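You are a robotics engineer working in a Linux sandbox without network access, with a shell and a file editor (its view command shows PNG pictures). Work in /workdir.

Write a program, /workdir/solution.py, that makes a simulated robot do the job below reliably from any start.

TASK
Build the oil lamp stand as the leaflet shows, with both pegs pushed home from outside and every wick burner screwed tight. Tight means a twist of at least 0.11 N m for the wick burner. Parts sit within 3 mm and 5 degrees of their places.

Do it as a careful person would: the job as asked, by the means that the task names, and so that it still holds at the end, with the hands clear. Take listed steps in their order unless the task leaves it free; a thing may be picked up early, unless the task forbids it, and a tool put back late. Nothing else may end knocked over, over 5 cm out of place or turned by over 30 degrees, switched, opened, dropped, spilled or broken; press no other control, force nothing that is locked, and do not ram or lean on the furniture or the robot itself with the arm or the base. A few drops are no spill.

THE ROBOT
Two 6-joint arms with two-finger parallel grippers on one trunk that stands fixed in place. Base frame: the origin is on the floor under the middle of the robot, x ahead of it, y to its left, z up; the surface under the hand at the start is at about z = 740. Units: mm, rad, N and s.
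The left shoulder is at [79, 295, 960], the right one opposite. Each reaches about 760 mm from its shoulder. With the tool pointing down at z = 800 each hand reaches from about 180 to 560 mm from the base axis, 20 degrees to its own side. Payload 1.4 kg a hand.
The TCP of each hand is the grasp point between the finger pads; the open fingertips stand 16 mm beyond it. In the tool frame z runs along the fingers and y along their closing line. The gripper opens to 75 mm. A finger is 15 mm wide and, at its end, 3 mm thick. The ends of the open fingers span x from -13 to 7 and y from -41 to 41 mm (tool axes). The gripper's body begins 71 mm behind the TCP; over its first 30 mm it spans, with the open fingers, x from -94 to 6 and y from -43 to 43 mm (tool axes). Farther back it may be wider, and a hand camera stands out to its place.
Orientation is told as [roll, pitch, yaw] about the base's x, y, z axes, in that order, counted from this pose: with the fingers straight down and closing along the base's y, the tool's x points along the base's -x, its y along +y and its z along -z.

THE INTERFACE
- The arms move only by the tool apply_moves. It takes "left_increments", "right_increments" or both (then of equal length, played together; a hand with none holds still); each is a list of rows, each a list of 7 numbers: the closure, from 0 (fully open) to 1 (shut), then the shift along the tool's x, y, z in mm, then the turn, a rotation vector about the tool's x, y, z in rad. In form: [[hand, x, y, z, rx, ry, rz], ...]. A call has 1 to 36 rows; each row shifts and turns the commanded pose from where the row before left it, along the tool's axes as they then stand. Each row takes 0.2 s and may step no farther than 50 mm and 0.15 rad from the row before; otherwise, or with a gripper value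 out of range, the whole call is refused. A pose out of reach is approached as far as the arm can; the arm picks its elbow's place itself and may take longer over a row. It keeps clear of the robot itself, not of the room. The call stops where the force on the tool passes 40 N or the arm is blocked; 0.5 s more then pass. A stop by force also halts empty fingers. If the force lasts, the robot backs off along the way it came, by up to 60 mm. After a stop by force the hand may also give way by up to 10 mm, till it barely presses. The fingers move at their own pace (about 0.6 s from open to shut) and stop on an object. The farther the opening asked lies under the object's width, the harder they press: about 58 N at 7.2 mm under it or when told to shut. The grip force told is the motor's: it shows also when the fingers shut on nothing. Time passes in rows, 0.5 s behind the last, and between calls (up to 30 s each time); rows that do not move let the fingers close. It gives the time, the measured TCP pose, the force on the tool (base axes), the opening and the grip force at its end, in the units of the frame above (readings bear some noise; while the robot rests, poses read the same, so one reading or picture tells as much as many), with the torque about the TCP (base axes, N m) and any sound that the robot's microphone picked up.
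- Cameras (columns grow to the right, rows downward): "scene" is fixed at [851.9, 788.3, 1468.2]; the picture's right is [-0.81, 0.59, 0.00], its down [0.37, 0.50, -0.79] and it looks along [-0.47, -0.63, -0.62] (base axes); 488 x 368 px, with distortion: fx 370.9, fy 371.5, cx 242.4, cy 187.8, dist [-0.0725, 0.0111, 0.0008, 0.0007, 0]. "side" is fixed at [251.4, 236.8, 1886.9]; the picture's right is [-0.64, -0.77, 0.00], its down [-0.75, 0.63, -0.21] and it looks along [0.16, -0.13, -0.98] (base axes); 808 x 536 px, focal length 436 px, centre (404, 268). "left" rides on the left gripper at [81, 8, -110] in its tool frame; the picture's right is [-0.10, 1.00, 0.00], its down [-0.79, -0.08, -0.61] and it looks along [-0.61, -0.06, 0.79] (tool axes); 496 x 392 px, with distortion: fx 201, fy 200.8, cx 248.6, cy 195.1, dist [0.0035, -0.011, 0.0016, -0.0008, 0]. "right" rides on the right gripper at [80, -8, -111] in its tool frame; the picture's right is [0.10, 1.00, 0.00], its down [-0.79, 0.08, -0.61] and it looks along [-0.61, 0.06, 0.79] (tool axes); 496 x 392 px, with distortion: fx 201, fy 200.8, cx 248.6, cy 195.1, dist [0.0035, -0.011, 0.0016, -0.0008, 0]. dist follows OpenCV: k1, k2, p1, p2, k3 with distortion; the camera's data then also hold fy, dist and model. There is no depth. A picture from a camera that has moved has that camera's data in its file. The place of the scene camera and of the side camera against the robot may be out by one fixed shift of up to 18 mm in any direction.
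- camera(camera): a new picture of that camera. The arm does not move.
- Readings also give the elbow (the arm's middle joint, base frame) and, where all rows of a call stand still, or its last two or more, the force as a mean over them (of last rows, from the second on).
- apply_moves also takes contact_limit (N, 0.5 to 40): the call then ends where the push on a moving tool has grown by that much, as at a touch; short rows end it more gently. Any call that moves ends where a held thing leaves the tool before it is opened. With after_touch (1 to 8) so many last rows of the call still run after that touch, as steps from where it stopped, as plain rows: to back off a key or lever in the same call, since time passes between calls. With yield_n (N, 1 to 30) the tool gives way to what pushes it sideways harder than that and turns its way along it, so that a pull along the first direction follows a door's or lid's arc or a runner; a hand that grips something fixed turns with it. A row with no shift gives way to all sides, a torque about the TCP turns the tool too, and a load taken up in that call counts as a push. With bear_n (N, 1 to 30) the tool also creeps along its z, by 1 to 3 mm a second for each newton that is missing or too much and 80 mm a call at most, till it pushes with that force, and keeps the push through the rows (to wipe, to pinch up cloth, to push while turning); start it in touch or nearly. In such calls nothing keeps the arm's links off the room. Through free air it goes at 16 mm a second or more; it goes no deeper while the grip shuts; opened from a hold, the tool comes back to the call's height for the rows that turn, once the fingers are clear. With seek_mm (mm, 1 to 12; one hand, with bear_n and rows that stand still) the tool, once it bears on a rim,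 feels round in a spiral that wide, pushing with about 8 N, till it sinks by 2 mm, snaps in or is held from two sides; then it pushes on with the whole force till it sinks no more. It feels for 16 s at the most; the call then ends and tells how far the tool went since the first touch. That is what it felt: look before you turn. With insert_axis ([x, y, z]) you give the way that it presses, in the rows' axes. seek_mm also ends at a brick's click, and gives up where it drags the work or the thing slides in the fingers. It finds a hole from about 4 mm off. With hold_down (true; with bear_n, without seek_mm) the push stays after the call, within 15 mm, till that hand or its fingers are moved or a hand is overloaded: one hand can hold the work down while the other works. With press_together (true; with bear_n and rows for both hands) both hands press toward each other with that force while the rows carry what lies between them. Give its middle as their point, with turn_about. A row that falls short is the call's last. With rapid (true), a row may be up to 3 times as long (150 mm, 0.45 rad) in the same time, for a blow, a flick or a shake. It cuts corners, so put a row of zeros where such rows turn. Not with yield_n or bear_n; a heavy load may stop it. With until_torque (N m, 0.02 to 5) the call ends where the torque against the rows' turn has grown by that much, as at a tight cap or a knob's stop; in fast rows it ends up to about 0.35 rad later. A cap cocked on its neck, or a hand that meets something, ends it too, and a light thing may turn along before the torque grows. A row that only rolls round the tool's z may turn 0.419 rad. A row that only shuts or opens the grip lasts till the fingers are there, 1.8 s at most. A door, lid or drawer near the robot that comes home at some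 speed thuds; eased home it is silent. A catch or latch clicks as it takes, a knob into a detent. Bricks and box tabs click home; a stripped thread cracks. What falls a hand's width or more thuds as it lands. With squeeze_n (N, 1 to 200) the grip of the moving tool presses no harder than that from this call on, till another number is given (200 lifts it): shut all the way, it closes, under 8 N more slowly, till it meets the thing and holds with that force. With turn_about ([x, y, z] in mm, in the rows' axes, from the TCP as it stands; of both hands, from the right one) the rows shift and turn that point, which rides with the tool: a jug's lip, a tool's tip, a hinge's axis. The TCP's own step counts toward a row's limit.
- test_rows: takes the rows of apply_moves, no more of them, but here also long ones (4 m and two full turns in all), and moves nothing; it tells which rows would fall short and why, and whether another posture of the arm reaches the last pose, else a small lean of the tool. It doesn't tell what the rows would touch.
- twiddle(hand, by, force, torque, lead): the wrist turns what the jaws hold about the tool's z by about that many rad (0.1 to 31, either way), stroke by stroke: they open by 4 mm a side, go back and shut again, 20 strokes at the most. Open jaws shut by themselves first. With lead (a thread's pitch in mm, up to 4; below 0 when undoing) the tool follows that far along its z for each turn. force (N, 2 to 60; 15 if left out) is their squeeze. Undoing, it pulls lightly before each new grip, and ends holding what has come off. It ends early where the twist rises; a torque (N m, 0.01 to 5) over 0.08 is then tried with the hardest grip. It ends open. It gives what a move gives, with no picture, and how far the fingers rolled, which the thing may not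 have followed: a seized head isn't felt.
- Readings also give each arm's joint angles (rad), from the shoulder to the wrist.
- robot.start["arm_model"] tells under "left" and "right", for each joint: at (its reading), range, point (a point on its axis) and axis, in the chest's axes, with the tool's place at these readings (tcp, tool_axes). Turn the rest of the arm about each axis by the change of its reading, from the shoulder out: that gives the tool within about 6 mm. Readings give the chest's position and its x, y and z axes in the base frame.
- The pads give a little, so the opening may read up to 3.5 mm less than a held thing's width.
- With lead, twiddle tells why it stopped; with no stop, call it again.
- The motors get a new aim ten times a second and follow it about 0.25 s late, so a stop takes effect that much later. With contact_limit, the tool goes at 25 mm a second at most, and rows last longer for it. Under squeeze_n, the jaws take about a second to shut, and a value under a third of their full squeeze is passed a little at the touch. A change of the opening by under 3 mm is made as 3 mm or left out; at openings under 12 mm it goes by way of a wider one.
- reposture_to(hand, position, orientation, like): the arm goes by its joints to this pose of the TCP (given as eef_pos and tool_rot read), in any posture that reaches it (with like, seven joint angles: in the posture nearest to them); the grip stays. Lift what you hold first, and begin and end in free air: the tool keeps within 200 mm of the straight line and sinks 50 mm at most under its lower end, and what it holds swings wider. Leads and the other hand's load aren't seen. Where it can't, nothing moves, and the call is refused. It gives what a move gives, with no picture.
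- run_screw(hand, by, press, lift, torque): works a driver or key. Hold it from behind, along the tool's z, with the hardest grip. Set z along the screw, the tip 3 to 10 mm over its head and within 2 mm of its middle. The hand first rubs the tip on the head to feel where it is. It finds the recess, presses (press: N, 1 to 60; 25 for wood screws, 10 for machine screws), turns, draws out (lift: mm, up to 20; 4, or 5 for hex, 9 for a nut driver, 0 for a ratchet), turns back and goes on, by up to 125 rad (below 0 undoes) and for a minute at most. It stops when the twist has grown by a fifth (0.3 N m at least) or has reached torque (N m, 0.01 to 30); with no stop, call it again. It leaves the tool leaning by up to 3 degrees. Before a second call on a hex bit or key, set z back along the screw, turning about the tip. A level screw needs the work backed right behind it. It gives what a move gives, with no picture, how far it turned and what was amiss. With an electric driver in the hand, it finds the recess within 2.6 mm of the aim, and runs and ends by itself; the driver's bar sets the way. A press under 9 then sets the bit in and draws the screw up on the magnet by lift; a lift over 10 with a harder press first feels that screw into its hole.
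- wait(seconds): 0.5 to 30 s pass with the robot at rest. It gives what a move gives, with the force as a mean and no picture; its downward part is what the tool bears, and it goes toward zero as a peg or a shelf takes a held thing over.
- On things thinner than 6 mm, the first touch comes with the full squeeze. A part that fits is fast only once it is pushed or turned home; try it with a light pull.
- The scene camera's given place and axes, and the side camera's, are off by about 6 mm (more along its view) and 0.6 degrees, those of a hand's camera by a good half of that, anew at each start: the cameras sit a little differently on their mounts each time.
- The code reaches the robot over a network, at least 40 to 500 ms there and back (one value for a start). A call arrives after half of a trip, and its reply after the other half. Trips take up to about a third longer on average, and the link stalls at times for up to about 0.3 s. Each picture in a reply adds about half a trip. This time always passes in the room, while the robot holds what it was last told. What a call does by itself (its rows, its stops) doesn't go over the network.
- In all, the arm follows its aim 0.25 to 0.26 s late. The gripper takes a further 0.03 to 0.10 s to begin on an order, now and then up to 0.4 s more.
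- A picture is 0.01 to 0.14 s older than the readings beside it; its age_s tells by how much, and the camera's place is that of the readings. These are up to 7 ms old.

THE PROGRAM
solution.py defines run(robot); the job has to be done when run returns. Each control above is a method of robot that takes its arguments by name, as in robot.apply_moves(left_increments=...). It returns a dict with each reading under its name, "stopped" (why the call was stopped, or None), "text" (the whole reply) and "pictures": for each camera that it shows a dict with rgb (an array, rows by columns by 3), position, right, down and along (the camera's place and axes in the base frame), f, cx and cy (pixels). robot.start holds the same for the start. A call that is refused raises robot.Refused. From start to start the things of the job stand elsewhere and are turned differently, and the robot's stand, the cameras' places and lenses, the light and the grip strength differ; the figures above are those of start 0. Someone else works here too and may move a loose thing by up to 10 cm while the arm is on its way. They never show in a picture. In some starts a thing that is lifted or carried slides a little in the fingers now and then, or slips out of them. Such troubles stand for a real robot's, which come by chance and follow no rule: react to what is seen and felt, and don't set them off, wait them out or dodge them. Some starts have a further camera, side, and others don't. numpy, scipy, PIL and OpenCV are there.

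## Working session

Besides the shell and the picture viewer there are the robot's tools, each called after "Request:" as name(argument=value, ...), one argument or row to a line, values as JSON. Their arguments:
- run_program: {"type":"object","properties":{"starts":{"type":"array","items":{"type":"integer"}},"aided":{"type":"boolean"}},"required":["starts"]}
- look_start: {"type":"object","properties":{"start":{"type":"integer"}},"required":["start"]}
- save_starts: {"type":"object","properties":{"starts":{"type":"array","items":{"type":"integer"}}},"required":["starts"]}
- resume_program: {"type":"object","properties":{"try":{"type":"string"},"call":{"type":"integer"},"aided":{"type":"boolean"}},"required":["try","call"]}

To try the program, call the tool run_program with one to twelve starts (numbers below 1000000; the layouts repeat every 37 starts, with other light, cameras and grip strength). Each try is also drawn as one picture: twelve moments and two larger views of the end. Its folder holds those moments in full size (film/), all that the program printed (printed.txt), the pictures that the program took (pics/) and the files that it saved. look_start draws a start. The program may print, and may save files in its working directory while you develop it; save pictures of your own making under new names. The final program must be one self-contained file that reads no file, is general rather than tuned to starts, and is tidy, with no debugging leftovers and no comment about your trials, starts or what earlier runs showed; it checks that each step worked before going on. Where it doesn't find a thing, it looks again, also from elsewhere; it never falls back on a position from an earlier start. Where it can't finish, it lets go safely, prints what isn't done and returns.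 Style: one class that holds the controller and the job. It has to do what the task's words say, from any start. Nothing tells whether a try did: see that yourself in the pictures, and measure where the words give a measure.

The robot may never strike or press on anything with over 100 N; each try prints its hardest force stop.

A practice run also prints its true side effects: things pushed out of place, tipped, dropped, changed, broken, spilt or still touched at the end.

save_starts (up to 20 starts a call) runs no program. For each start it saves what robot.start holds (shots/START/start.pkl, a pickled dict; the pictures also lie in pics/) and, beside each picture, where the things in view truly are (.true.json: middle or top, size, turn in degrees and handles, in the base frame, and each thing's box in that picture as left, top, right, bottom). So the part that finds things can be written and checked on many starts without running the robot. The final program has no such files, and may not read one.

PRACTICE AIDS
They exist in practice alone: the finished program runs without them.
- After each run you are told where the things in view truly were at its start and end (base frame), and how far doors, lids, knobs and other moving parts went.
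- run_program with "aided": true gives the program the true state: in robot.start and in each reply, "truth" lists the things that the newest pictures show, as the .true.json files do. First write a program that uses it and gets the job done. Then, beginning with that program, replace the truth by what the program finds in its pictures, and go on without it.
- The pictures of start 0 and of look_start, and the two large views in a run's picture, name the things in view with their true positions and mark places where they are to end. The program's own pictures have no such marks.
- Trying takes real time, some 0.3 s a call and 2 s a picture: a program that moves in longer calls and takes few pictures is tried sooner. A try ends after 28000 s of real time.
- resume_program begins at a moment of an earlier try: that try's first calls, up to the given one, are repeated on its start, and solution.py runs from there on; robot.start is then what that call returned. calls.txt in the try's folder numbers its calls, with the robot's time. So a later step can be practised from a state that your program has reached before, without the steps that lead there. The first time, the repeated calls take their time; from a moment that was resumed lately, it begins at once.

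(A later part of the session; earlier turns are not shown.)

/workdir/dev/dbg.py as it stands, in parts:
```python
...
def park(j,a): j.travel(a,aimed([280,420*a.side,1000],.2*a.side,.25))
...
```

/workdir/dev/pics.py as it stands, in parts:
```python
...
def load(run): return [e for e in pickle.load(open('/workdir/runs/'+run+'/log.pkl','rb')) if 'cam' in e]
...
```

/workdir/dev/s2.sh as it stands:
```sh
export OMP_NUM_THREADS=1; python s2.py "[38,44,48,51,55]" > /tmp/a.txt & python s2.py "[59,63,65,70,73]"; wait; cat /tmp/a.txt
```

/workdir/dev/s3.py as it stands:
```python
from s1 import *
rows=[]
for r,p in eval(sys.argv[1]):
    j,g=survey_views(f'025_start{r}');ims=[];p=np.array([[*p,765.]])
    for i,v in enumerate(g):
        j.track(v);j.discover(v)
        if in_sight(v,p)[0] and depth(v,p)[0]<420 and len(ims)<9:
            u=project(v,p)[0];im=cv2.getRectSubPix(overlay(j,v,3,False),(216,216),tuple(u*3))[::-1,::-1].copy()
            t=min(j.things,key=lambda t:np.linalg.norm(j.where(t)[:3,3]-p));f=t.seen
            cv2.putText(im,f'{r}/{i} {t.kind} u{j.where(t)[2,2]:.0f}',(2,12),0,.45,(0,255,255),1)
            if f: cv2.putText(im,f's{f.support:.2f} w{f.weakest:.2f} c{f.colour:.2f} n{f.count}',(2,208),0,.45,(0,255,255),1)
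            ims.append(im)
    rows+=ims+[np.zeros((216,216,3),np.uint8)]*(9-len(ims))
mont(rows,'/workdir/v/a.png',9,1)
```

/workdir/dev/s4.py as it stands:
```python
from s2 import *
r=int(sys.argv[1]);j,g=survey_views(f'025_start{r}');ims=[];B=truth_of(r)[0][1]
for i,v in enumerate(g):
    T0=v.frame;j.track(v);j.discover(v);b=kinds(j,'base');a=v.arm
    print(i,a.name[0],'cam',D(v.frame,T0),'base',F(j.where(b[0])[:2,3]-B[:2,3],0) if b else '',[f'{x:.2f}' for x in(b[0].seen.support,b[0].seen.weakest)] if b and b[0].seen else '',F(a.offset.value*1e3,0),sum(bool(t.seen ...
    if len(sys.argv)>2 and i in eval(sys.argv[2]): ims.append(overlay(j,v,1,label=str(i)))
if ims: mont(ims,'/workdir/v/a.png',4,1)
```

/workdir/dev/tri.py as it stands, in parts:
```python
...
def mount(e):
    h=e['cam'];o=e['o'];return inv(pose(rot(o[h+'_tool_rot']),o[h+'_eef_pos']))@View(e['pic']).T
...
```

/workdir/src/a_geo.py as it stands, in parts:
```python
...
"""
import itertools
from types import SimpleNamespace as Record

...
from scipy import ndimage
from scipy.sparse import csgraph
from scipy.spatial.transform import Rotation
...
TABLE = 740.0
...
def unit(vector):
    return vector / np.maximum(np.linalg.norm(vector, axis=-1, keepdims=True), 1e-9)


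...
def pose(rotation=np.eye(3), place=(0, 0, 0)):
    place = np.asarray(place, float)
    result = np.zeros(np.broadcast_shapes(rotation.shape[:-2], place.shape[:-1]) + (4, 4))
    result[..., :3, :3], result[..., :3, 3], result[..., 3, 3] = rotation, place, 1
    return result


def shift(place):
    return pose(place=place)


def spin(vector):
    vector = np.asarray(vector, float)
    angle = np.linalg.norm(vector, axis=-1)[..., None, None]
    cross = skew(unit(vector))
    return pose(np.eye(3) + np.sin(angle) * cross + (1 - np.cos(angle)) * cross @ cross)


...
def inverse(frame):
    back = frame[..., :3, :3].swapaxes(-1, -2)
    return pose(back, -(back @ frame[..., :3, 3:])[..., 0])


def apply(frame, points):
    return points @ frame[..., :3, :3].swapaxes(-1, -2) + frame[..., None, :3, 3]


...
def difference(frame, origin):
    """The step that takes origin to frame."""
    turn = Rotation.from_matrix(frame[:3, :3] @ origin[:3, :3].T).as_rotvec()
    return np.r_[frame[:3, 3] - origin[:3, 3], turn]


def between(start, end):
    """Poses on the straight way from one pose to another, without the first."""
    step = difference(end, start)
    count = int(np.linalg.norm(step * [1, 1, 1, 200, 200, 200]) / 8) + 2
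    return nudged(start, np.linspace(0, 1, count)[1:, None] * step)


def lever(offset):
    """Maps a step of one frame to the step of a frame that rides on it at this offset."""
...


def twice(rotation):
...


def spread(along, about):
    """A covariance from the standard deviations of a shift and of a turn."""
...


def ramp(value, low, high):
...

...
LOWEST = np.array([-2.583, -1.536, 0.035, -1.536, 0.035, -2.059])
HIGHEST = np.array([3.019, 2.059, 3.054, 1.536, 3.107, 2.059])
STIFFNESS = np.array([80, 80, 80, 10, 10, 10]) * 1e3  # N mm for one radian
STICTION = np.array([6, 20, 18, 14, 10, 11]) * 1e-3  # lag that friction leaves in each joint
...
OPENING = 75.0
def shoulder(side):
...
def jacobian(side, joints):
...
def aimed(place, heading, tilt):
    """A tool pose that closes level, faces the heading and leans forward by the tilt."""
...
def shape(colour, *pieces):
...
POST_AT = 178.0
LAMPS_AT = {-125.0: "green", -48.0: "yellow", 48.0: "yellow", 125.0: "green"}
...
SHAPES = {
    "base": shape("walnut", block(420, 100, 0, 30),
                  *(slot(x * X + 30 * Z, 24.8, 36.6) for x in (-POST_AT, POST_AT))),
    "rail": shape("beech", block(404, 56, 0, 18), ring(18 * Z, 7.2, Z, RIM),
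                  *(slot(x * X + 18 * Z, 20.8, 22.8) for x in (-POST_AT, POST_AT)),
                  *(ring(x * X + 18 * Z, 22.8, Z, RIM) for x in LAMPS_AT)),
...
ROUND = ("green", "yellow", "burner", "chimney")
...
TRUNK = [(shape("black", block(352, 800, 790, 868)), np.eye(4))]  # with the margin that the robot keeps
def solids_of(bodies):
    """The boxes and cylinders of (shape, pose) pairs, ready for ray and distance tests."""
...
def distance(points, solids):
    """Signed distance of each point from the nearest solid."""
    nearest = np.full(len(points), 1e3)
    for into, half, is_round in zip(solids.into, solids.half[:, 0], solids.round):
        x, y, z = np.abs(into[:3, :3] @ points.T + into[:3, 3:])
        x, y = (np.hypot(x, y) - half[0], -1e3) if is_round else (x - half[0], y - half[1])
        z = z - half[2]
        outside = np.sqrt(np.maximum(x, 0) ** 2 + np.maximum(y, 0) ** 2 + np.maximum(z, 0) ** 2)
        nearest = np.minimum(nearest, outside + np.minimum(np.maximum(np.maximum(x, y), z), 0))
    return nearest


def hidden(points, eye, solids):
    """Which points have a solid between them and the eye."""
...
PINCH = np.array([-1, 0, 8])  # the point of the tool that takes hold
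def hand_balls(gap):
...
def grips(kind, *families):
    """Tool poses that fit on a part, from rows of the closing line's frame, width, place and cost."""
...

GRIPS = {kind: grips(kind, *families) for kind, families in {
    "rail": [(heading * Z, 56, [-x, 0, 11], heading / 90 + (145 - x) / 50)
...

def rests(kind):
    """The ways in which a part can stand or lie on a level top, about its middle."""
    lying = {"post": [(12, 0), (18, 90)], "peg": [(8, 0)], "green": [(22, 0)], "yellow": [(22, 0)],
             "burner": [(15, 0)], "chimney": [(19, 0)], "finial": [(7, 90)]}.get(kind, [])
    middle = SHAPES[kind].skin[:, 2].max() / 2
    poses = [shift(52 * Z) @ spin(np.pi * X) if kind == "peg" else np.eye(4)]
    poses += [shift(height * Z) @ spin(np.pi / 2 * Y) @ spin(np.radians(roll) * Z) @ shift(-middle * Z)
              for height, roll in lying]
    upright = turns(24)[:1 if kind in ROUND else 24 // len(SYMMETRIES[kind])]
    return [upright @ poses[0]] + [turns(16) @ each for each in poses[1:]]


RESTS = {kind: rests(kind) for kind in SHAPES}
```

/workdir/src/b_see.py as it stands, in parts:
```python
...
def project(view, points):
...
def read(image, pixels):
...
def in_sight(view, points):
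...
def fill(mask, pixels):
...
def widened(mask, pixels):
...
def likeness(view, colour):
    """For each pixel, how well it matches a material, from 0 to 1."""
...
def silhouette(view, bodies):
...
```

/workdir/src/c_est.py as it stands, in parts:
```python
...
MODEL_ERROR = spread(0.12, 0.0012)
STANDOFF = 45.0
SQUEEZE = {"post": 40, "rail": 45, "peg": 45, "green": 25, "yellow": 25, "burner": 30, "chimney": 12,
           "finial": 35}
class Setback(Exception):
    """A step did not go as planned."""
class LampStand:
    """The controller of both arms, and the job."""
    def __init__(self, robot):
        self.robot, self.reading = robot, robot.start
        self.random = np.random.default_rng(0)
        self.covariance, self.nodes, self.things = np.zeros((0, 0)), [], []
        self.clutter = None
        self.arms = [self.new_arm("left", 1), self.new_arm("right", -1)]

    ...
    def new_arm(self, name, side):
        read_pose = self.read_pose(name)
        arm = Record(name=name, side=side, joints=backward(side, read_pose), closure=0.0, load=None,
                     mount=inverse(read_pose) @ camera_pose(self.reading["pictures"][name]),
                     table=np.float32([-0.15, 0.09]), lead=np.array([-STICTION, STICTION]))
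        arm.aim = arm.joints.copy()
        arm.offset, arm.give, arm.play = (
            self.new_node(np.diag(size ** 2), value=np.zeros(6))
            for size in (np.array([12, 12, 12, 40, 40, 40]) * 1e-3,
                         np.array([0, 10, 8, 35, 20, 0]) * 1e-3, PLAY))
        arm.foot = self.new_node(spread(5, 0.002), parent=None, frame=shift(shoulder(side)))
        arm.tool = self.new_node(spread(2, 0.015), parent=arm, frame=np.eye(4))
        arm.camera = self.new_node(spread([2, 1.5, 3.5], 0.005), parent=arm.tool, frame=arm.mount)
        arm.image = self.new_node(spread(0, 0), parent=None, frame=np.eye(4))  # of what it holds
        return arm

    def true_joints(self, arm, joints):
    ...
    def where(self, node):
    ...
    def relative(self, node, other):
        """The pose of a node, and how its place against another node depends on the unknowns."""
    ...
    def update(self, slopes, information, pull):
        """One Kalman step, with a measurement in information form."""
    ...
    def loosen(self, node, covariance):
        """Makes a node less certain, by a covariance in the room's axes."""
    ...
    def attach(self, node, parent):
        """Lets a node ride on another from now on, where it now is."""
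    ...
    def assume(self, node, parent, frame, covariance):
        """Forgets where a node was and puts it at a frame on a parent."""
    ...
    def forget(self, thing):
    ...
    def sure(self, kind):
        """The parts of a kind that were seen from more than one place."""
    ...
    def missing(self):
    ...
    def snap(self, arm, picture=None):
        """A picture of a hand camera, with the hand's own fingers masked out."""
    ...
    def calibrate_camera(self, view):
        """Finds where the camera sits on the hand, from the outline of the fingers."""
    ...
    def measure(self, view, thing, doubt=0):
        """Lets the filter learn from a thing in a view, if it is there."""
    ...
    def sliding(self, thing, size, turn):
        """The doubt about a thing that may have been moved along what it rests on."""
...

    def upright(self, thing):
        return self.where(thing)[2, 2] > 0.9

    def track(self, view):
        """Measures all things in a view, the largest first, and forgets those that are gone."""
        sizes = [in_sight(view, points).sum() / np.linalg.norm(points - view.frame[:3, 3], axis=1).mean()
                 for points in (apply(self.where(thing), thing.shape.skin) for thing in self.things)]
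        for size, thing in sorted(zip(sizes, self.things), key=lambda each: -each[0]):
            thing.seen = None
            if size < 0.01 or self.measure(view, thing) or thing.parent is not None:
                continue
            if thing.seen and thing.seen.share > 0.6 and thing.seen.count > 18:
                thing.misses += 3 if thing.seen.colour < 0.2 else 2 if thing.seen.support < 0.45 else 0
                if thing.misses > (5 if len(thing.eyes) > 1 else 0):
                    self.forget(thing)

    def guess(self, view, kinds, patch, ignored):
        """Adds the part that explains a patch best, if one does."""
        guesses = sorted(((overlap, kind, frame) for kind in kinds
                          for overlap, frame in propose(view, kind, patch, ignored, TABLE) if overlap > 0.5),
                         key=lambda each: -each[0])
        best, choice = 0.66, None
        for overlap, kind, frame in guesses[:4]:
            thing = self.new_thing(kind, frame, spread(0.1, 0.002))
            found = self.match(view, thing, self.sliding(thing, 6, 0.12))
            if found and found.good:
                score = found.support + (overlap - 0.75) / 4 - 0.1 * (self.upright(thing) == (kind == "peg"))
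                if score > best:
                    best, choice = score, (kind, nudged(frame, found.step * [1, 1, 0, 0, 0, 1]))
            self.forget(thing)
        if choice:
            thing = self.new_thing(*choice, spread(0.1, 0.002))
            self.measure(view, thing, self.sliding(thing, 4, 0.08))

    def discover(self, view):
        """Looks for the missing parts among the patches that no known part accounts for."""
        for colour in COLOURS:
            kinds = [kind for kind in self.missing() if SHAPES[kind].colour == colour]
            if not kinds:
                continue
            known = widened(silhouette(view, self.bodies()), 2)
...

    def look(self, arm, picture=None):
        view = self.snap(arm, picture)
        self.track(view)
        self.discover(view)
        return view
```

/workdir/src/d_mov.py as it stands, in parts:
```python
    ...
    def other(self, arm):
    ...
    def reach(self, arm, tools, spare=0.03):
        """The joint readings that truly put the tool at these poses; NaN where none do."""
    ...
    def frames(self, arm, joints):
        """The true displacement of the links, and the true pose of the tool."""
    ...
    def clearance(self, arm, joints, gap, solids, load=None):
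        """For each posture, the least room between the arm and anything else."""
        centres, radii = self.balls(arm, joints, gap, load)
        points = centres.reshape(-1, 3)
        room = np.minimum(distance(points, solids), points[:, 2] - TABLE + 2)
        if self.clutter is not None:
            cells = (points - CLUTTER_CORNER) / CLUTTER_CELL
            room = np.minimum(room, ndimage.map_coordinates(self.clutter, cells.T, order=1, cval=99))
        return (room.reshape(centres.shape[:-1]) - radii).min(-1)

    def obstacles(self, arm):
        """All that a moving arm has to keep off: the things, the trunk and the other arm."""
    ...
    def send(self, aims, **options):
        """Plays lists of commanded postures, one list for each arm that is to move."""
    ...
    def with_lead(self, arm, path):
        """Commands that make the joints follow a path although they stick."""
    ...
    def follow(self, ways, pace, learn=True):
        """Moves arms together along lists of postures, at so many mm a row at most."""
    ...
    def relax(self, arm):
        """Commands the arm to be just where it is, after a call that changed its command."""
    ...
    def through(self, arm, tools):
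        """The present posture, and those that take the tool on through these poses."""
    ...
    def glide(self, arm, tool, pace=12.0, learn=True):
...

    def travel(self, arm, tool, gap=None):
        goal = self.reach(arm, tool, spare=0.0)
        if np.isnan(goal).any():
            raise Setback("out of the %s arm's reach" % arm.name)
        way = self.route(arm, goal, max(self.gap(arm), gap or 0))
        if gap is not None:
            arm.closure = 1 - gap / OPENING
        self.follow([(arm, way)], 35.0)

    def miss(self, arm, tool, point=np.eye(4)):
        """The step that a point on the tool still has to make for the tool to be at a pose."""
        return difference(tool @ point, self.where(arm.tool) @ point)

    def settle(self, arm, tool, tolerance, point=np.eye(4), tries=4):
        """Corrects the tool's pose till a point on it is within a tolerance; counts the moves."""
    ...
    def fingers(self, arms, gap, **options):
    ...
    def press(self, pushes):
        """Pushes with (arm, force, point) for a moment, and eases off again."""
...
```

View /workdir/v/a.png

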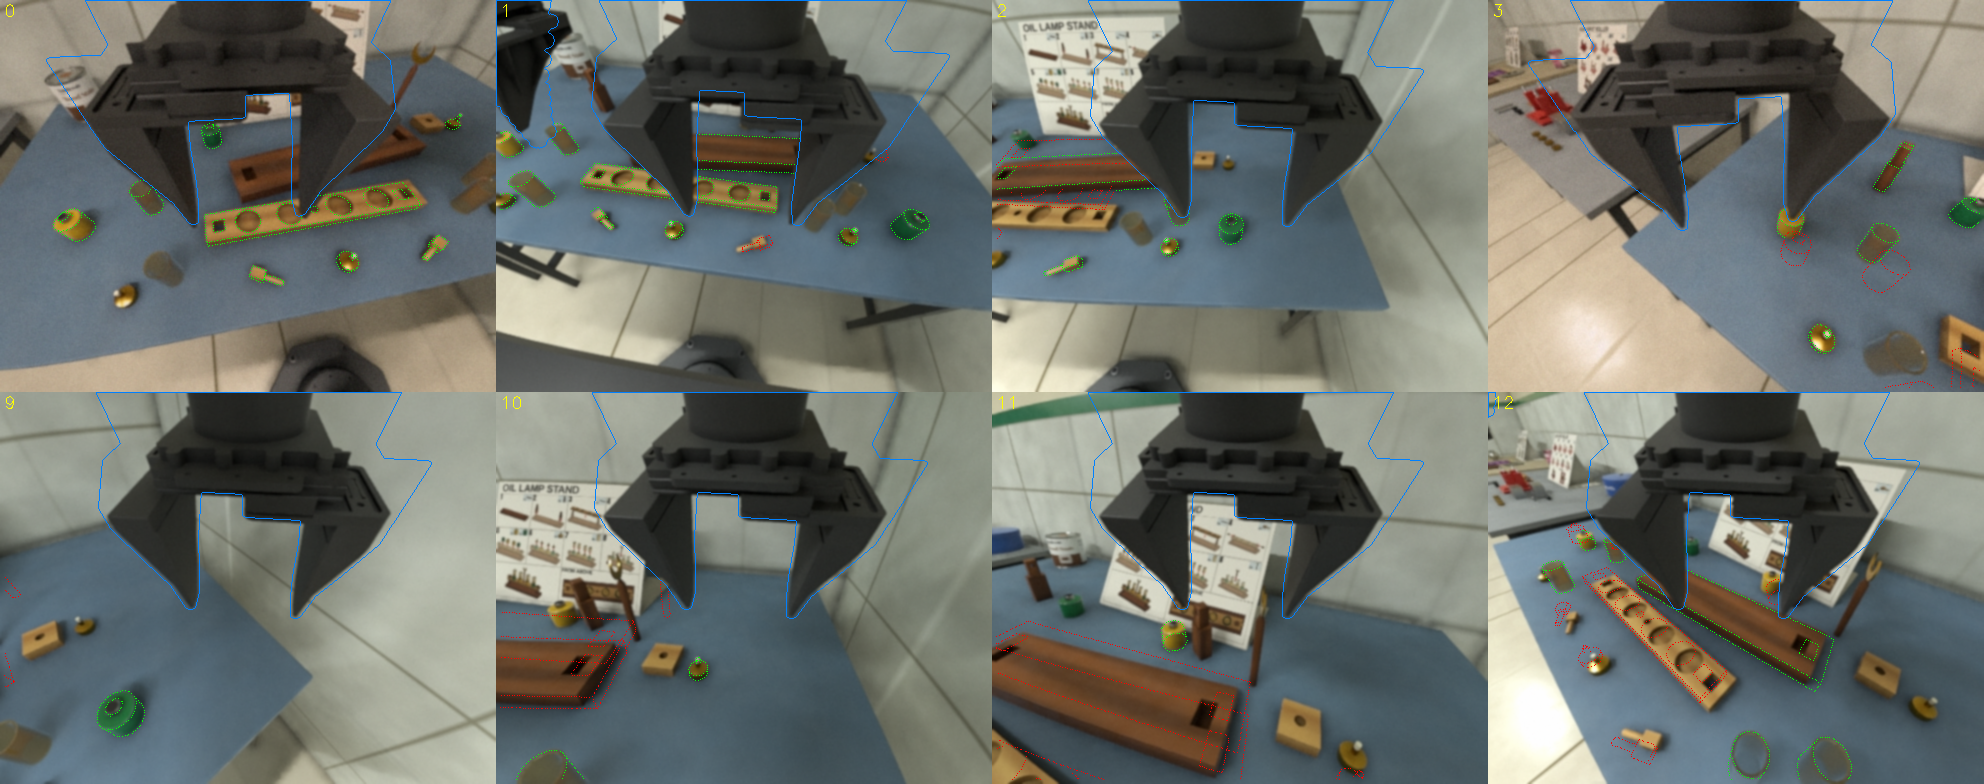

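```bash
cd /workdir; python - <<'E'
s=open('src/a_geo.py').read()
a=s.index('GRIPS = {kind: grips');b=s.index('def rests(kind)')
s=s[:a]+'''def pushes():
    """Tool poses in which the shut fingertips touch the end of a peg."""
    result, peg, balls = [], solids_of([(SHAPES["peg"], np.eye(4))]), hand_balls(0)
    for tilt in range(-90, 91, 15):
        frame = aimed(52 * Z, 0, np.radians(tilt)) @ shift([-4 * np.sign(tilt), 0, -12])
        while (distance(apply(frame, balls[:, :3]), peg) < balls[:, 3]).any():
            frame = shift(0.5 * Z) @ frame
        result.append(Record(frame=frame, width=0, cost=abs(abs(tilt) - 60) / 30))
    return result


GRIPS = {kind: grips(kind, *families) for kind, families in {
    "rail": [(heading * Z, 56, [-x, 0, 11], heading / 90 + (145 - x) / 50)
             for heading in (0, 180) for x in (145, 120, 95)],
    "post": [(0 * Z, 36, 48 * Z, 0), (90 * Z, 24, 48 * Z, 0),
             (0 * Z, 22, 88 * Z, 0.6), (90 * Z, 20, 88 * Z, 0.6)],
    "peg": [(0 * Z, 16, [x, 0, z], abs(x) / 5 + (z - 42) / 10) for x in (-3.5, -1.5, 1.5, 3.5) for z in (42, 47)]
           + [(90 * X, 52, [0, 2.5, 26], 3)],
    "green": [(0 * Z, 44, 24 * Z, 0), (0 * Z, 44, 32 * Z, 0.4), (0 * Z, 44, 40 * Z, 1.5), (0 * Z, 18, 52.5 * Z, 4)],
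    "burner": [(0 * Z, 30, 10 * Z, 0), (0 * Z, 30, 12.5 * Z, 0.5)],
    "chimney": [(0 * Z, 38, 34 * Z, 0), (0 * Z, 38, 48 * Z, 0.4), (0 * Z, 38, 57 * Z, 1.5)],
    "finial": [(heading * Z, 14, z * Z, abs(z - 90) / 60) for heading in range(0, 180, 15) for z in (65, 90, 112)],
}.items()}
GRIPS["yellow"], GRIPS["push"] = GRIPS["green"], pushes()
# Far from the robot, the rail is taken by the wood between two of its recesses.
GRIPS["rail"] += [Record(frame=aimed([-86.5, 0, 17], heading, np.radians(tilt)) @ shift(-PINCH), width=36, cost=4)
                  for heading in (-np.pi / 2, np.pi / 2) for tilt in (15, 25, 35)]
SYMMETRIES = {kind: turns(24 if kind in ROUND else 4 if kind in ("peg", "push") else 2)
              for kind in {*SHAPES, *GRIPS}}


'''+s[b:]
s=s.replace('''RESTS = {kind: rests(kind) for kind in SHAPES}

''','''RESTS = {kind: rests(kind) for kind in SHAPES}


def leaflet():
    """The seats of the parts, step by step.

    A seat is a frame on an earlier seat. A part that comes along the seat's z enters it
    at the height "rim", and the hand that brings it leaves it at the height "short".
    """
    def seat(kind, on, frame, rim, short=0.0):
        return Record(kind=kind, on=on, frame=frame, rim=rim, short=short, thing=None, done=False)

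    base = seat("base", None, np.eye(4), 0)
    posts = [seat("post", base, shift([end * POST_AT, 0, 8]), 22) for end in (-1, 1)]
    rail = seat("rail", base, shift(78 * Z), 42)
    pegs = [seat("peg", post, shift([-20 * end, 0, 96.3]) @ spin(end * np.pi / 2 * Y), 30, 12)
            for end, post in zip((-1, 1), posts)]
    lamps = [seat(colour, rail, shift([x, 0, 6]), 12) for x, colour in LAMPS_AT.items()]
    return [[base], posts, [rail], pegs, lamps,
            [seat("burner", lamp, shift(42.3 * Z), 9.7, 6.2) for lamp in lamps],
            [seat("chimney", lamp, shift(42 * Z), 14) for lamp in lamps],
            [seat("finial", rail, shift(6 * Z), 12)]]

''')
open('src/a_geo.py','w').write(s)

s=open('src/b_see.py').read()
s=s.rstrip('\n')+'''


# ---------------------------------------------------------------- what else stands on the table

CELL, CORNER = 8.0, np.array([120, -800, TABLE])
CELLS = CORNER + CELL * np.moveaxis(np.indices((100, 200, 36)), 0, -1).astype(np.float32)


def carve(views, bodies):
    """Which cells show table, and how high something unknown can stand on each of them."""
    free, foreign = np.zeros(CELLS.shape[:3], bool), np.zeros(CELLS.shape[:2])
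    for view in views:
        known = widened(silhouette(view, bodies), 3) | view.covered
        cloth = cv2.erode(view.cloth & (1 - view.covered), np.ones((3, 3), np.uint8))
        classes = np.pad((cloth + 2 * (1 - (view.cloth | known)))[1:-1, 1:-1], 1)
        seen = cv2.remap(classes, np.float32(project(view, CELLS.reshape(len(CELLS), -1, 3))), None,
                         cv2.INTER_NEAREST).reshape(free.shape) * (depth(view, CELLS) > 30)
        free |= seen == 1
        foreign += seen[..., 0] == 2
    top = np.zeros(foreign.shape, np.uint8)
    labels = ndimage.label(ndimage.binary_opening(free[..., 0], iterations=2))[0]
    fill(top, cv2.convexHull(np.argwhere(labels == np.bincount(labels[labels > 0]).argmax())[:, ::-1].copy())[:, 0])
    heights = np.where(free.any(2), free.argmax(2), free.shape[2]) * CELL
    unknown = ndimage.binary_opening((foreign >= 2) & (heights > 0) & ndimage.binary_erosion(top), np.ones((2, 2)))
    return top, heights * unknown


def sample(grid, points):
    cells = ((points - CORNER) / CELL).T[:grid.ndim]
    return ndimage.map_coordinates(grid, cells, order=1, cval=99)


'''
open('src/b_see.py','w').write(s)

s=open('src/c_est.py').read()
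s=s.replace('''        self.clutter = None
''','''        self.steps, self.hints = leaflet(), []
        self.table_top = np.zeros(CELLS.shape[:2])
        self.note_clutter(170.0 * (CELLS[:, :, 0, 0] > 200))
''')
s=s.replace("lead=np.array([-STICTION, STICTION]))","lead=np.array([-STICTION, STICTION]), parked=False)")
a=s.index('    def upright');b=s.index('    def guess')
s=s[:a]+'''    def upright(self, thing):
        return abs(self.where(thing)[2, 2]) > 0.9

    def state(self):
        return self.covariance.copy(), [dict(vars(node)) for node in self.nodes]

    def restore(self, state, view):
        self.covariance = state[0].copy()
        for node, fields in zip(self.nodes, state[1]):
            vars(node).update(fields)
        view.frame = self.where(view.arm.camera)

    def track(self, view):
        """Measures all things in a view. In doubt, the match that most of them agree with counts."""
        sizes = []
        for thing in self.things:
            points = apply(self.where(thing), thing.shape.skin)
            sizes.append(in_sight(view, points).sum() / np.linalg.norm(points - view.frame[:3, 3], axis=1).mean())
            thing.seen = None
        things = [self.things[index] for index in np.argsort(sizes)[::-1] if sizes[index] > 0.01]
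        slopes = [self.relative(thing, view.arm.camera)[1][:3] for thing in things]
        if all(np.trace(each @ self.covariance @ each.T) < 7 ** 2 for each in slopes[:3]):
            for thing in things:
                self.measure(view, thing)
            return
        start, outcomes = self.state(), []
        for first in sorted(things, key=lambda thing: thing.kind in ("base", "rail", "chimney"))[:6]:
            self.restore(start, view)
            rest = [thing for thing in [first] + [thing for thing in things if thing is not first]
                    if not self.measure(view, thing)]
            rest = [thing for thing in rest if not self.measure(view, thing) and self.amiss(thing)]
            outcomes.append((sum(thing.seen.support for thing in things if self.found(thing)), self.state()))
            if len(rest) <= len(things) / 6:
                break
        self.restore(max(outcomes, key=lambda each: each[0])[1], view)

    def found(self, thing):
        return bool(thing.seen and thing.seen.good)

    def amiss(self, thing):
        """Whether the last view should have shown a thing well, and did not."""
        return bool(thing.seen and not thing.seen.good and thing.seen.share > 0.6 and thing.seen.count > 18)

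    def weed(self):
        """Forgets the loose parts that are not where they were thought to be."""
        for thing in [thing for thing in self.things if self.amiss(thing) and thing.parent is None]:
            thing.misses += 3 if thing.seen.colour < 0.2 else 2 if thing.seen.support < 0.45 else 0
            if len(thing.eyes) < 2:
                self.forget(thing)
            elif thing.misses > 5 and thing.kind not in ("base", "rail"):
                self.lose(thing)

    def lose(self, thing):
        self.hints += [self.where(thing)[:3, 3]] * 3
        self.forget(thing)

'''+s[b:]
s=s.replace("            if found and found.good:\n                score","            if found and found.good and np.linalg.eigvalsh(found.information[:2, :2])[0] > 0.3:\n                score")
s=s.replace('''            self.measure(view, thing, self.sliding(thing, 4, 0.08))
''','''            self.measure(view, thing, self.sliding(thing, 4, 0.08))
        elif guesses:
            self.hints.insert(0, guesses[0][2][:3, 3])
''')
a=s.index('    def look(')
s=s[:a]+'''    def look(self, arm, picture=None):
        view = self.snap(arm, picture)
        if picture:
            self.calibrate_camera(view)
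        self.track(view)
        stand = [seat.thing for seat in self.seats() if seat.thing]
        if sum(map(self.amiss, stand)) > sum(map(self.found, stand)):
            self.loosen(stand[0], self.sliding(stand[0], 8, 0.03))
            self.track(view)
        self.weed()
        self.discover(view)
        return view

    def note_clutter(self, heights):
        """Keeps the distance of each cell from the unknown things, which stand this high."""
        near = distance(CELLS[:, :, 1].reshape(-1, 3), solids_of(self.bodies())) < 10
        self.heights = heights * ~near.reshape(heights.shape)
        empty = CELLS[..., 2] >= TABLE + self.heights[..., None]
        empty[-1, -1, 0] = False
        self.clutter = np.float32(ndimage.distance_transform_edt(empty) * CELL - CELL)

'''
open('src/c_est.py','w').write(s)

s=open('src/d_mov.py').read()
a=s.index("        if self.clutter is not None");b=s.index("        return (room.reshape")
s=s[:a]+"        room = np.minimum(room, sample(self.clutter, points))\n"+s[b:]
s=s.replace('''    def travel(self, arm, tool, gap=None):
        goal''','''    def travel(self, arm, tool, gap=None, alone=True):
        if alone:
            self.park(self.other(arm))
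        arm.parked, goal''').replace("arm.parked, goal = self.reach(arm, tool, spare=0.0)","arm.parked, goal = False, self.reach(arm, tool, spare=0.0)")
s=s.replace('''    def miss(self''','''    def park(self, arm):
        if not arm.parked:
            self.travel(arm, aimed([290, 430 * arm.side, 1000], 0.2 * arm.side, 0.15), OPENING, alone=False)
            arm.parked = True

    def miss(self''')
open('src/d_mov.py','w').write(s)
E
cat > src/e_grip.py <<'E'
    # ------------------------------------------------------------ finding the parts

    def survey(self):
        """Looks over the whole table, and maps the parts and whatever else stands there."""
        views = []

        def keep(view):
            view.cloth, view.joints = np.uint8(likeness(view, "cloth") > 0.5), view.arm.joints
            view.image = view.light = view.chroma = view.maps = None
            views.append(view)

        for arm in self.arms:
            keep(self.look(arm, self.reading["pictures"][arm.name]))
        for arm in self.arms:
            for x, y, heading, tilt in LOOKOUTS:
                self.travel(arm, aimed([x, y * arm.side, 972], heading * arm.side, tilt))
                keep(self.look(arm))
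        for view in self.hunt():
            keep(view)
        for view in views:
            view.frame = self.frames(view.arm, view.joints)[1] @ view.arm.camera.frame
        top, heights = carve(views, self.bodies() + TRUNK)
        self.table_top = ndimage.distance_transform_edt(np.pad(top, 1))[1:-1, 1:-1] * CELL
        self.note_clutter(heights)

    def peek(self, point, nearest=170):
        """Looks at a point from one of the places that a hand can get to."""
        options, count = [], 400
        for arm in self.arms:
            swing = np.arctan2(*(point - shoulder(arm.side))[1::-1])
            tools = aimed(point, swing + self.random.uniform(-1.2, 1.2, count), self.random.uniform(0, 0.7, count))
            ranges = self.random.uniform(nearest, 450, count)
            rays = unit(self.random.uniform([-0.55, -0.6, 1], [-0.1, 0.6, 1], (count, 3)))
            tools = tools @ shift(-ranges[:, None] * rays - arm.mount[:3, 3])
            joints = self.reach(arm, tools, spare=0.08)
            able = np.flatnonzero(np.isfinite(joints[:, 0]))
            for index in able[self.clearance(arm, joints[able], OPENING, self.obstacles(arm)) > 35]:
                eye = apply(tools[index], arm.mount[None, :3, 3])[0]
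                screened = hidden((point + 60 * unit(eye - point))[None], eye, solids_of(self.bodies()))[0]
                cost = ranges[index] + self.random.uniform(0, 150) + 200 * screened + 40 * arm.parked
                options.append((cost + 300 * (np.linalg.norm(eye - self.where(arm.camera)[:3, 3]) < 90),
                                arm, tools[index]))
        if not options:
            return None
        _, arm, tool = min(options, key=lambda each: each[0])
        self.travel(arm, tool, OPENING)
        return self.look(arm)

    def hunt(self):
        """Takes more views, of the likeliest places first, while parts are missing."""
        for _ in range(12):
            if not self.missing():
                return
            places = [self.where(thing)[:3, 3] for thing in self.things if len(thing.eyes) < 2]
            if places:
                place = places[self.random.integers(len(places))]
            elif self.hints:
                place = self.hints.pop()
            else:
                place = self.random.uniform([200, -600, TABLE], [750, 650, TABLE])
            view = self.peek(np.r_[place[:2], TABLE + 20], nearest=250)
            if view:
                yield view

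    # ------------------------------------------------------------ choosing moves

    def seats(self):
        return [seat for step in self.steps for seat in step]

    def seat_pose(self, seat, height=0.0):
        """Where a part belongs, or so much before that on its way in."""
        if seat.on is None:
            return self.where(seat.thing)
        under = self.where(seat.on.thing) if seat.on.thing else self.seat_pose(seat.on)
        return under @ seat.frame @ shift(height * Z)

    def planned(self, steps):
        return [(SHAPES[seat.kind], self.seat_pose(seat)) for step in steps for seat in step if not seat.thing]

    def loose(self, *kinds):
        return [thing for kind in kinds or GRIPS.keys() - {"rail"} for thing in self.sure(kind) if not thing.seat]

    def strain(self, joints):
        """A cost for postures near the ends of the joints' travel."""
        spare = np.minimum(joints - LOWEST, HIGHEST - joints).min(-1)
        return 0.12 / spare + 2 * ramp(joints[..., 2], 1.0, 0.4) ** 2 + 0.3 * joints[..., 5] ** 2

    def rate(self, arm, kind, frame, bodies, slack, way_in=22 * Z):
        """The cost of each grip, under each symmetry, on a part at a pose among other bodies."""
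        choices = GRIPS[kind]
        tools = frame @ SYMMETRIES[kind] @ np.array([grip.frame for grip in choices])[:, None]
        widths = np.array([grip.width for grip in choices])[:, None]
        costs = np.full(tools.shape[:2], np.inf)
        joints = self.reach(arm, np.stack([tools, tools @ shift(-18 * Z), tools @ shift(-STANDOFF * Z),
                                           shift(way_in) @ tools]))
        able = np.isfinite(joints[..., 0]).all(0) & (tools[..., 2, 2] < 0.1)
        others = solids_of(bodies + TRUNK)
        for width in np.unique(widths[able.any(1)]):
            chosen, wide = able & (widths == width), min(width + 2 * slack, OPENING)
            room = np.full(chosen.shape, 99.0)
            for stage, gap in ((0, wide), (0, width), (1, wide), (2, wide), (3, width)):
                room[chosen] = np.minimum(room[chosen], self.clearance(arm, joints[stage][chosen], gap, others))
                chosen &= room > 1.5
            costs[chosen] = 4 / room[chosen] + self.strain(joints[0][chosen])
        lean = np.arctan2(-tools[..., 2, 0], -tools[..., 2, 2])
        return (costs + 2 * (lean - 0.2) ** 2 + 3 * tools[..., 2, 1] ** 2
                + np.array([grip.cost for grip in choices])[:, None])

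    def station(self, kind, frame, bodies, slack, way_in=22 * Z, thing=None, seat=None):
        """A pose at which a part is taken or left, with the costs of all grips of both arms."""
        costs = np.array([self.rate(arm, kind, frame, bodies, slack, way_in) for arm in self.arms])
        return Record(kind=kind, frame=frame, thing=thing, seat=seat, costs=costs, best=costs.min(2))

    def start_of(self, thing, bodies):
        return self.station(thing.kind, self.where(thing), bodies, SLACK, thing=thing)

    def stops_for(self, thing):
        """Free places on the table where a part can be left, in the rests that may help."""
        bodies = self.bodies(thing) + self.planned(self.steps)
        grid = np.mgrid[250:500:15, -540:541:15, TABLE + 15:TABLE + 16].reshape(3, -1).T
        solids = solids_of(bodies + TRUNK)
        room = np.min([distance(grid, solids), sample(self.clutter, grid), sample(self.table_top, grid) + 10], 0)
        awkward = np.linalg.norm(np.abs(grid[:, :2]) - [350, 170], axis=1) / 8
        families = RESTS[thing.kind][thing.kind == "peg":1 if self.upright(thing) and thing.kind != "peg" else None]
        stops = []
        for _ in range(8):
            best = np.argmax(np.minimum(room, 110) - awkward)
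            for frame in shift(grid[best] - 15 * Z) @ np.concatenate([family[::2] for family in families]):
                skin = apply(frame, thing.shape.skin)
                if min(distance(skin, solids).min(), sample(self.clutter, skin).min(),
                       sample(self.table_top, skin).min() - 10) > 12:
                    stops.append(self.station(thing.kind, frame, bodies, SLACK))
                    stops[-1].best += (110 - min(room[best], 110)) / 30
            room = np.minimum(room, np.linalg.norm(grid - grid[best], axis=1) - 60)
        return stops

    def find_way(self, things, seats, ignored=()):
        """The first move of the cheapest way from a part to a seat or, with no seats, aside."""
        def link(one, two):
            return (one.best + two.best).min() if one.kind == two.kind else np.inf

        starts = [self.start_of(thing, self.bodies(thing, *ignored)) for thing in things]
        ends = [self.station(seat.kind, self.seat_pose(seat, seat.short),
                             self.bodies(*ignored, *(thing for thing in things if thing.parent)), 5,
                             (seat.rim + 8) * self.seat_pose(seat)[:3, 2], seat=seat) for seat in seats]
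        direct = np.array([[link(start, end) for end in ends] for start in starts])
        pairs = sorted(zip(*linear_sum_assignment(np.minimum(direct, 25))), key=lambda pair: direct[pair])
        if pairs and direct[pairs[0]] < 14:
            return self.move_between(starts[pairs[0][0]], ends[pairs[0][1]])
        for start in sorted(starts, key=lambda each: each.best.min()):
            if np.isinf(start.best.min()):
                break
            stops = self.stops_for(start.thing)
            nodes = [start, *stops, *ends]
            graph = np.array([[np.inf if one.seat else link(one, two) + 6 for two in nodes] for one in nodes])
            costs, before = csgraph.dijkstra(graph, indices=0, return_predecessors=True)
            costs[:len(nodes) - len(ends) if ends else 1] = np.inf
            if np.isfinite(costs.min()):
                first = costs.argmin()
                while before[first]:
                    first = before[first]
                return self.move_between(start, nodes[first])
        return None

    def move_between(self, start, end):
        arm, index = np.unravel_index((start.best + end.best).argmin(), start.best.shape)
        taken, left = (SYMMETRIES[start.kind][each.costs[arm, index].argmin()] for each in (start, end))
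        grip = GRIPS[start.kind][index]
        return Record(arm=self.arms[arm], thing=start.thing, end=end, width=grip.width,
                      turn=taken @ inverse(left), grip=left @ grip.frame)

    def in_the_way(self, things, arm, tools, gap):
        """Those of some things that the arm would touch with its tool at these poses."""
        centres, radii = self.balls(arm, self.reach(arm, tools, spare=0.0), gap)
        return [thing for thing in things if np.nanmin(distance(
            centres.reshape(-1, 3), solids_of([(thing.shape, self.where(thing))])).reshape(-1, len(radii)) - radii) < 2]

    def next_move(self, things, seats):
        """A move that brings one of these parts on, if need be by clearing a neighbour away."""
        move = self.find_way(things, seats)
        if move:
            return move
        movable = [thing for thing in self.loose() if thing not in things
                   and np.isfinite(self.start_of(thing, self.bodies(thing)).best.min())]
        move = self.find_way(things, seats, movable)
        if move:
            tools = np.array([self.where(move.thing) @ move.turn, move.end.frame]) @ move.grip
            tools = np.concatenate([tools, tools @ shift(-18 * Z), tools @ shift(-STANDOFF * Z), shift(22 * Z) @ tools])
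            return self.clearing(self.in_the_way(movable, move.arm, tools, move.width + 2 * SLACK + 2))
        raise Setback("no grip reaches the %s" % things[0].kind)

    def clearing(self, things):
        move = self.find_way(things, []) if things else None
        if not move:
            raise Setback("there is no room to work")
        return move

    # ------------------------------------------------------------ taking and carrying

    def sight(self, arm, thing, doubt):
        """Takes a picture in which a thing has to be found, if need be a little out of place."""
        view = self.look(arm)
        return thing in self.things and (self.found(thing) or self.measure(view, thing, doubt))

    def in_tool_axes(self, arm, covariance, thing):
        """A covariance about the point of pinch in the tool's axes, as one of a thing's pose."""
        tool = self.where(arm.tool)
        change = lever(self.where(thing)[:3, 3] - apply(tool, PINCH[None])[0]) @ twice(tool[:3, :3])
        return change @ covariance @ change.T

    def approach(self, arm, thing, grip, gap, alone=True):
        """Brings the open fingers round a part, and makes sure on the way that it is still there."""
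        def at(back):
            return self.where(thing) @ grip @ shift(-back * Z)

        def check(needed):
            if not self.sight(arm, thing, self.sliding(thing, 5, 0.1)):
                if thing in self.things and (needed or self.amiss(thing) and thing.seen.colour < 0.2):
                    self.lose(thing)
                if thing not in self.things:
                    raise Setback("the %s is not where it was" % thing.kind)

        far = self.reach(arm, between(at(STANDOFF), at(120)))
        if np.isfinite(far).all() and self.clearance(arm, far, gap, self.obstacles(arm)).min() > 5:
            self.travel(arm, at(120), gap, alone)
            check(needed=False)
            self.glide(arm, at(STANDOFF), pace=25)
        else:
            self.travel(arm, at(STANDOFF), gap, alone)
        check(needed=True)
        self.settle(arm, at(STANDOFF), 4, shift(PINCH), tries=1)
        self.glide(arm, at(12))
        self.look(arm)
        if thing not in self.things:
            raise Setback("the %s is not where it was" % thing.kind)
        self.settle(arm, at(0), 1.5, shift(PINCH), tries=3)
        if np.linalg.norm(self.miss(arm, at(0), shift(PINCH))[:3]) > 5:
            raise Setback("the hand does not get to the %s" % thing.kind)

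    def shut_on(self, arms, thing, widths):
        self.fingers(arms, 0, squeeze_n=SQUEEZE[thing.kind])
        if not all(-5 < self.gap(arm) - width < 3 for arm, width in zip(arms, widths)):
            self.loosen(thing, self.sliding(thing, 4, 0.1))
            raise Setback("the fingers missed the %s" % thing.kind)

    def pick(self, move):
        arm, thing = move.arm, move.thing
        thing.frame = thing.frame @ move.turn
        self.approach(arm, thing, move.grip, min(move.width + 2 * SLACK, OPENING))
        self.shut_on([arm], thing, [move.width])
        arm.origin, arm.width = self.where(thing), self.gap(arm)
        self.hold(arm, thing, move.grip)
        self.look(arm)
        self.glide(arm, shift(22 * Z) @ self.where(arm.tool))
        self.check_load(arm)

    def hold(self, arm, thing, grip):
        """Notes that the fingers have shut on a thing, and so have centred and squared it."""
        self.attach(thing, arm.tool)
        self.loosen(thing, self.in_tool_axes(arm, spread([0.7, 3, 0.3], [0.04, 0.006, 0.06]), thing))
        arm.load = thing
        sight = unit(self.where(thing)[:3, 3] - self.where(arm.camera)[:3, 3])
        bias = spread(0.15, 0.006)
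        bias[:3, :3] += 2.0 ** 2 * np.outer(sight, sight)
        self.assume(arm.image, thing, np.eye(4), bias)
        offset = difference(shift(PINCH), thing.frame @ grip @ shift(PINCH))
        slopes = np.zeros((6, len(self.covariance)))
        slopes[:, thing.at] = lever(PINCH - thing.frame[:3, 3])
        information = np.diag([0, 1 / 0.4 ** 2, 0, 1 / 0.01 ** 2, 0, 1 / 0.01 ** 2])
        self.update(slopes, information, information @ offset)

    def holds(self, arm):
        return self.gap(arm) > arm.width - 6

    def check_load(self, arm):
        """Looks how the carried thing now sits between the fingers."""
        thing = arm.load
        if not self.holds(arm):
            raise Setback("the %s slipped out" % thing.kind)
        self.loosen(thing, self.in_tool_axes(arm, spread([0.3, 0.05, 0.3], [0.002, 0.006, 0.002]), thing))
        doubt = self.in_tool_axes(arm, spread([4, 0.3, 4], [0.01, 0.15, 0.01]), thing)
        if not self.sight(arm, thing, doubt) and self.amiss(thing) and not self.sight(arm, thing, 4 * doubt):
            raise Setback("the %s is not seen in the hand" % thing.kind)

    def carrying(self, arm, frame):
        """The tool pose that brings the carried thing to a pose."""
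        return frame @ inverse(arm.load.frame)

    def align(self, arm, target, tolerance, rounds):
        """Brings the carried thing to a pose that a function gives, by sight."""
        for _ in range(rounds):
            self.check_load(arm)
            if self.settle(arm, self.carrying(arm, target()), tolerance, arm.load.frame) == 0:
                return

    def release(self, arm, parent):
        """Lets go of the carried thing and draws the hand back."""
        thing, arm.load = arm.load, None
        self.attach(thing, parent)
        self.loosen(thing, spread(1, np.array([1, 1, thing.kind not in ROUND]) * 0.02))
        self.fingers([arm], self.gap(arm) + 11)
        self.relax(arm)
        self.glide(arm, self.where(arm.tool) @ shift(-STANDOFF * Z))
        if not self.sight(arm, thing, spread(3, 0.06)):
            if thing in self.things:
                self.lose(thing)
            raise Setback("the %s did not stay where it was left" % thing.kind)

    def set_down(self, arm, frame):
        """Leaves the carried part on the table."""
        self.travel(arm, self.carrying(arm, shift(22 * Z) @ frame))
        self.align(arm, lambda: shift(6 * Z) @ frame, 1.5, rounds=2)
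        self.glide(arm, self.carrying(arm, shift(-2 * Z) @ frame), pace=5, learn=False)
        self.release(arm, None)

E
cat > src/f_job.py <<'E'
    # ------------------------------------------------------------ putting parts into their seats

    def offset(self, thing, seat):
        """How a part is shifted and turned from its seat, in the seat's axes."""
        step = difference(inverse(self.seat_pose(seat)) @ self.where(thing), np.eye(4))
        if thing.kind in ROUND:
            step[3:] = np.cross(Z, (inverse(self.seat_pose(seat)) @ self.where(thing))[:3, 2])
        return step

    def in_place(self, thing, seat, short=0.0):
        step = self.offset(thing, seat)
        step[2] -= np.clip(step[2], 0, short)
        return np.linalg.norm(step[:3]) < 2.6 and np.linalg.norm(step[3:]) < np.radians(4.3)

    def sink(self, arm, seat, height):
        """Moves the carried part along its way in, with no regard to where it is sideways."""
        way = (height - self.offset(arm.load, seat)[2]) * self.seat_pose(seat)[:3, 2]
        self.glide(arm, shift(way) @ self.where(arm.tool), pace=6, learn=False)

    def feel_round(self, arm, seat, depth):
        """Slides the carried part over the rim of its seat in a spiral, till it drops in."""
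        touch = self.offset(arm.load, seat)[2]
        for inner in (1.0, 2.5, 4.0):
            angles, radii = np.linspace(0, 6 * np.pi, 33), np.linspace(inner, inner + 1.5, 33)
            points = np.column_stack([radii * np.cos(angles), radii * np.sin(angles), np.full(33, touch - 3.5)])
            way = self.through(arm, self.carrying(arm, self.seat_pose(seat) @ shift(points)))
            self.send([(arm, self.with_lead(arm, way[1:]))])
            if self.offset(arm.load, seat)[2] < touch - min(depth, 2):
                return

    def enter(self, arm, seat):
        """Brings the carried part into the mouth of its seat, by sight and by touch."""
        thing, depth = arm.load, min((seat.rim - seat.short) / 2, 3)
        for attempt in range(9):
            aside = shift(np.r_[self.random.normal(0, 0.25 * (attempt > 1) * np.sqrt(attempt), 2), 0])
            self.align(arm, lambda: self.seat_pose(seat, seat.rim + 4) @ aside, 0.8, rounds=3)
            self.glide(arm, self.carrying(arm, self.seat_pose(seat, seat.rim - 6) @ aside), pace=5, learn=False)
            if attempt % 2 and seat.kind != "burner" and self.offset(thing, seat)[2] > seat.rim - depth:
                self.feel_round(arm, seat, depth)
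            self.loosen(seat.on.thing, spread([0.3, 0.3, 0.05], 0.002))
            self.check_load(arm)
            if self.offset(thing, seat)[2] < seat.rim - depth:
                return
            self.sink(arm, seat, seat.rim + 4)
        raise Setback("the %s does not find its seat" % seat.kind)

    def insert(self, arm, seat):
        thing = arm.load
        over = seat.rim + (34 if seat.kind == "chimney" else 18)
        for height in (over, over - 10):
            tool = self.carrying(arm, self.seat_pose(seat, height))
            if np.isfinite(self.reach(arm, tool)).all():
                break
        self.travel(arm, tool)
        self.enter(arm, seat)
        for force in (0, 6, 11):
            if force:
                self.press([(arm, -force * self.seat_pose(seat)[:3, 2], self.where(thing)[:3, 3])])
            self.sink(arm, seat, seat.short - 3)
            if self.offset(thing, seat)[2] < seat.short + (6 if seat.kind == "peg" else 1.2):
                break
        self.release(arm, seat.on.thing)
        self.confirm(thing, seat)

    def confirm(self, thing, seat):
        """Counts a part as seated, if it is seen in its seat."""
        short = {"peg": 22, "burner": 7}.get(seat.kind, 0)
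        for _ in range(2):
            if self.in_place(thing, seat, short):
                seat.thing, thing.seat, seat.done = thing, seat, not short
                return
            self.loosen(thing, spread(1, 0.02))
            self.peek(self.where(thing)[:3, 3] + 20 * Z)
        raise Setback("the %s does not sit right" % thing.kind)

    def carry_out(self, move):
        self.pick(move)
        if move.end.seat:
            self.insert(move.arm, move.end.seat)
        else:
            self.set_down(move.arm, move.end.frame)

    # ------------------------------------------------------------ the rail, in both hands

    def rail_grips(self, rail, seat, bodies):
        """For each arm, the best grip on its own end of the rail; None if one has none."""
        chosen = []
        for arm in self.arms:
            end = int(self.where(rail)[1, 0] * arm.side > 0)
            costs = (self.rate(arm, "rail", self.where(rail), bodies, 8)
                     + self.rate(arm, "rail", self.seat_pose(seat), bodies, 8, (seat.rim + 14) * Z))[:, end]
            if np.isinf(costs.min()):
                return None
            grip = GRIPS["rail"][costs.argmin()]
            chosen.append(Record(arm=arm, frame=SYMMETRIES["rail"][end] @ grip.frame, width=grip.width))
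        return chosen

    def pinches(self):
        return np.array([apply(self.where(arm.tool), PINCH[None])[0] for arm in self.arms])

    def move_rail(self, rail, *frames, pace=12.0):
        """Takes the rail through some poses with both hands, and looks where it got to."""
        start, before = self.where(rail), self.pinches()
        way = np.concatenate([between(*leg) for leg in zip((start, *frames), frames)])
        try:
            self.follow([(arm, self.through(arm, way @ inverse(start) @ self.where(arm.tool)))
                         for arm in self.arms], pace, learn=False)
        finally:
            after = self.pinches()
            turn = np.cross(unit(before[0] - before[1]), unit(after[0] - after[1]))
            rail.frame = shift(after.mean(0)) @ spin(turn) @ shift(-before.mean(0)) @ rail.frame
            size = min(0.3 + np.abs(after - before).max() / 30, 2.5)
            self.loosen(rail, spread(size, np.array([1, 4, 1]) * size / 200))
        if not all(map(self.holds, self.arms)):
            raise Setback("the rail slipped out")
        if not any([self.sight(arm, rail, spread(4, 0.04)) for arm in self.arms]):
            raise Setback("the rail is not seen in the hands")

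    def rail_ends(self, rail, seat):
        """How far the rail's two holes are from their places."""
        holes = np.array([-X, X]) * POST_AT
        return apply(inverse(self.seat_pose(seat)) @ self.where(rail), holes) - holes

    def thread_rail(self, rail, seat):
        """Brings the rail's holes over both tenons."""
        for attempt in range(8):
            aside = shift(np.r_[self.random.normal(0, 0.25 * np.sqrt(attempt), 2), 0])
            for _ in range(4):
                self.move_rail(rail, self.seat_pose(seat, seat.rim + 3) @ aside)
                if np.abs(self.rail_ends(rail, seat) - aside[:3, 3])[:, :2].max() < 0.7:
                    break
            self.move_rail(rail, self.seat_pose(seat, seat.rim - 6) @ aside, pace=5)
            if self.rail_ends(rail, seat)[:, 2].max() < seat.rim - 3:
                return
        raise Setback("the rail does not find the tenons")

    def let_rail_go(self):
        self.fingers(self.arms, min(max(arm.width for arm in self.arms) + 14, OPENING))
        for arm in self.arms:
            self.relax(arm)
        for arm in self.arms:
            self.glide(arm, self.where(arm.tool) @ shift(-STANDOFF * Z))

    def fit_rail(self, rail, seat):
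        if self.where(rail)[:3, 0] @ self.seat_pose(seat)[:3, 0] < 0:
            rail.frame = rail.frame @ SYMMETRIES["rail"][1]
        holds = (self.rail_grips(rail, seat, self.bodies(rail))
                 or self.rail_grips(rail, seat, self.bodies(rail, *self.loose())))
        if not holds:
            raise Setback("no grips reach the rail")
        origin, over = self.where(rail), self.seat_pose(seat, seat.rim + 14)
        raised = shift((over[2, 3] - origin[2, 3]) * Z) @ origin
        way = np.concatenate([[origin], between(origin, raised), between(raised, over), [self.seat_pose(seat)]])
        blocking = [thing for hold in holds for thing in self.in_the_way(self.loose(), hold.arm, np.concatenate(
            [way @ hold.frame, way[[0, -1]] @ hold.frame @ shift(-STANDOFF * Z)]), hold.width + 16)]
        blocking += [thing for thing in self.loose() if distance(
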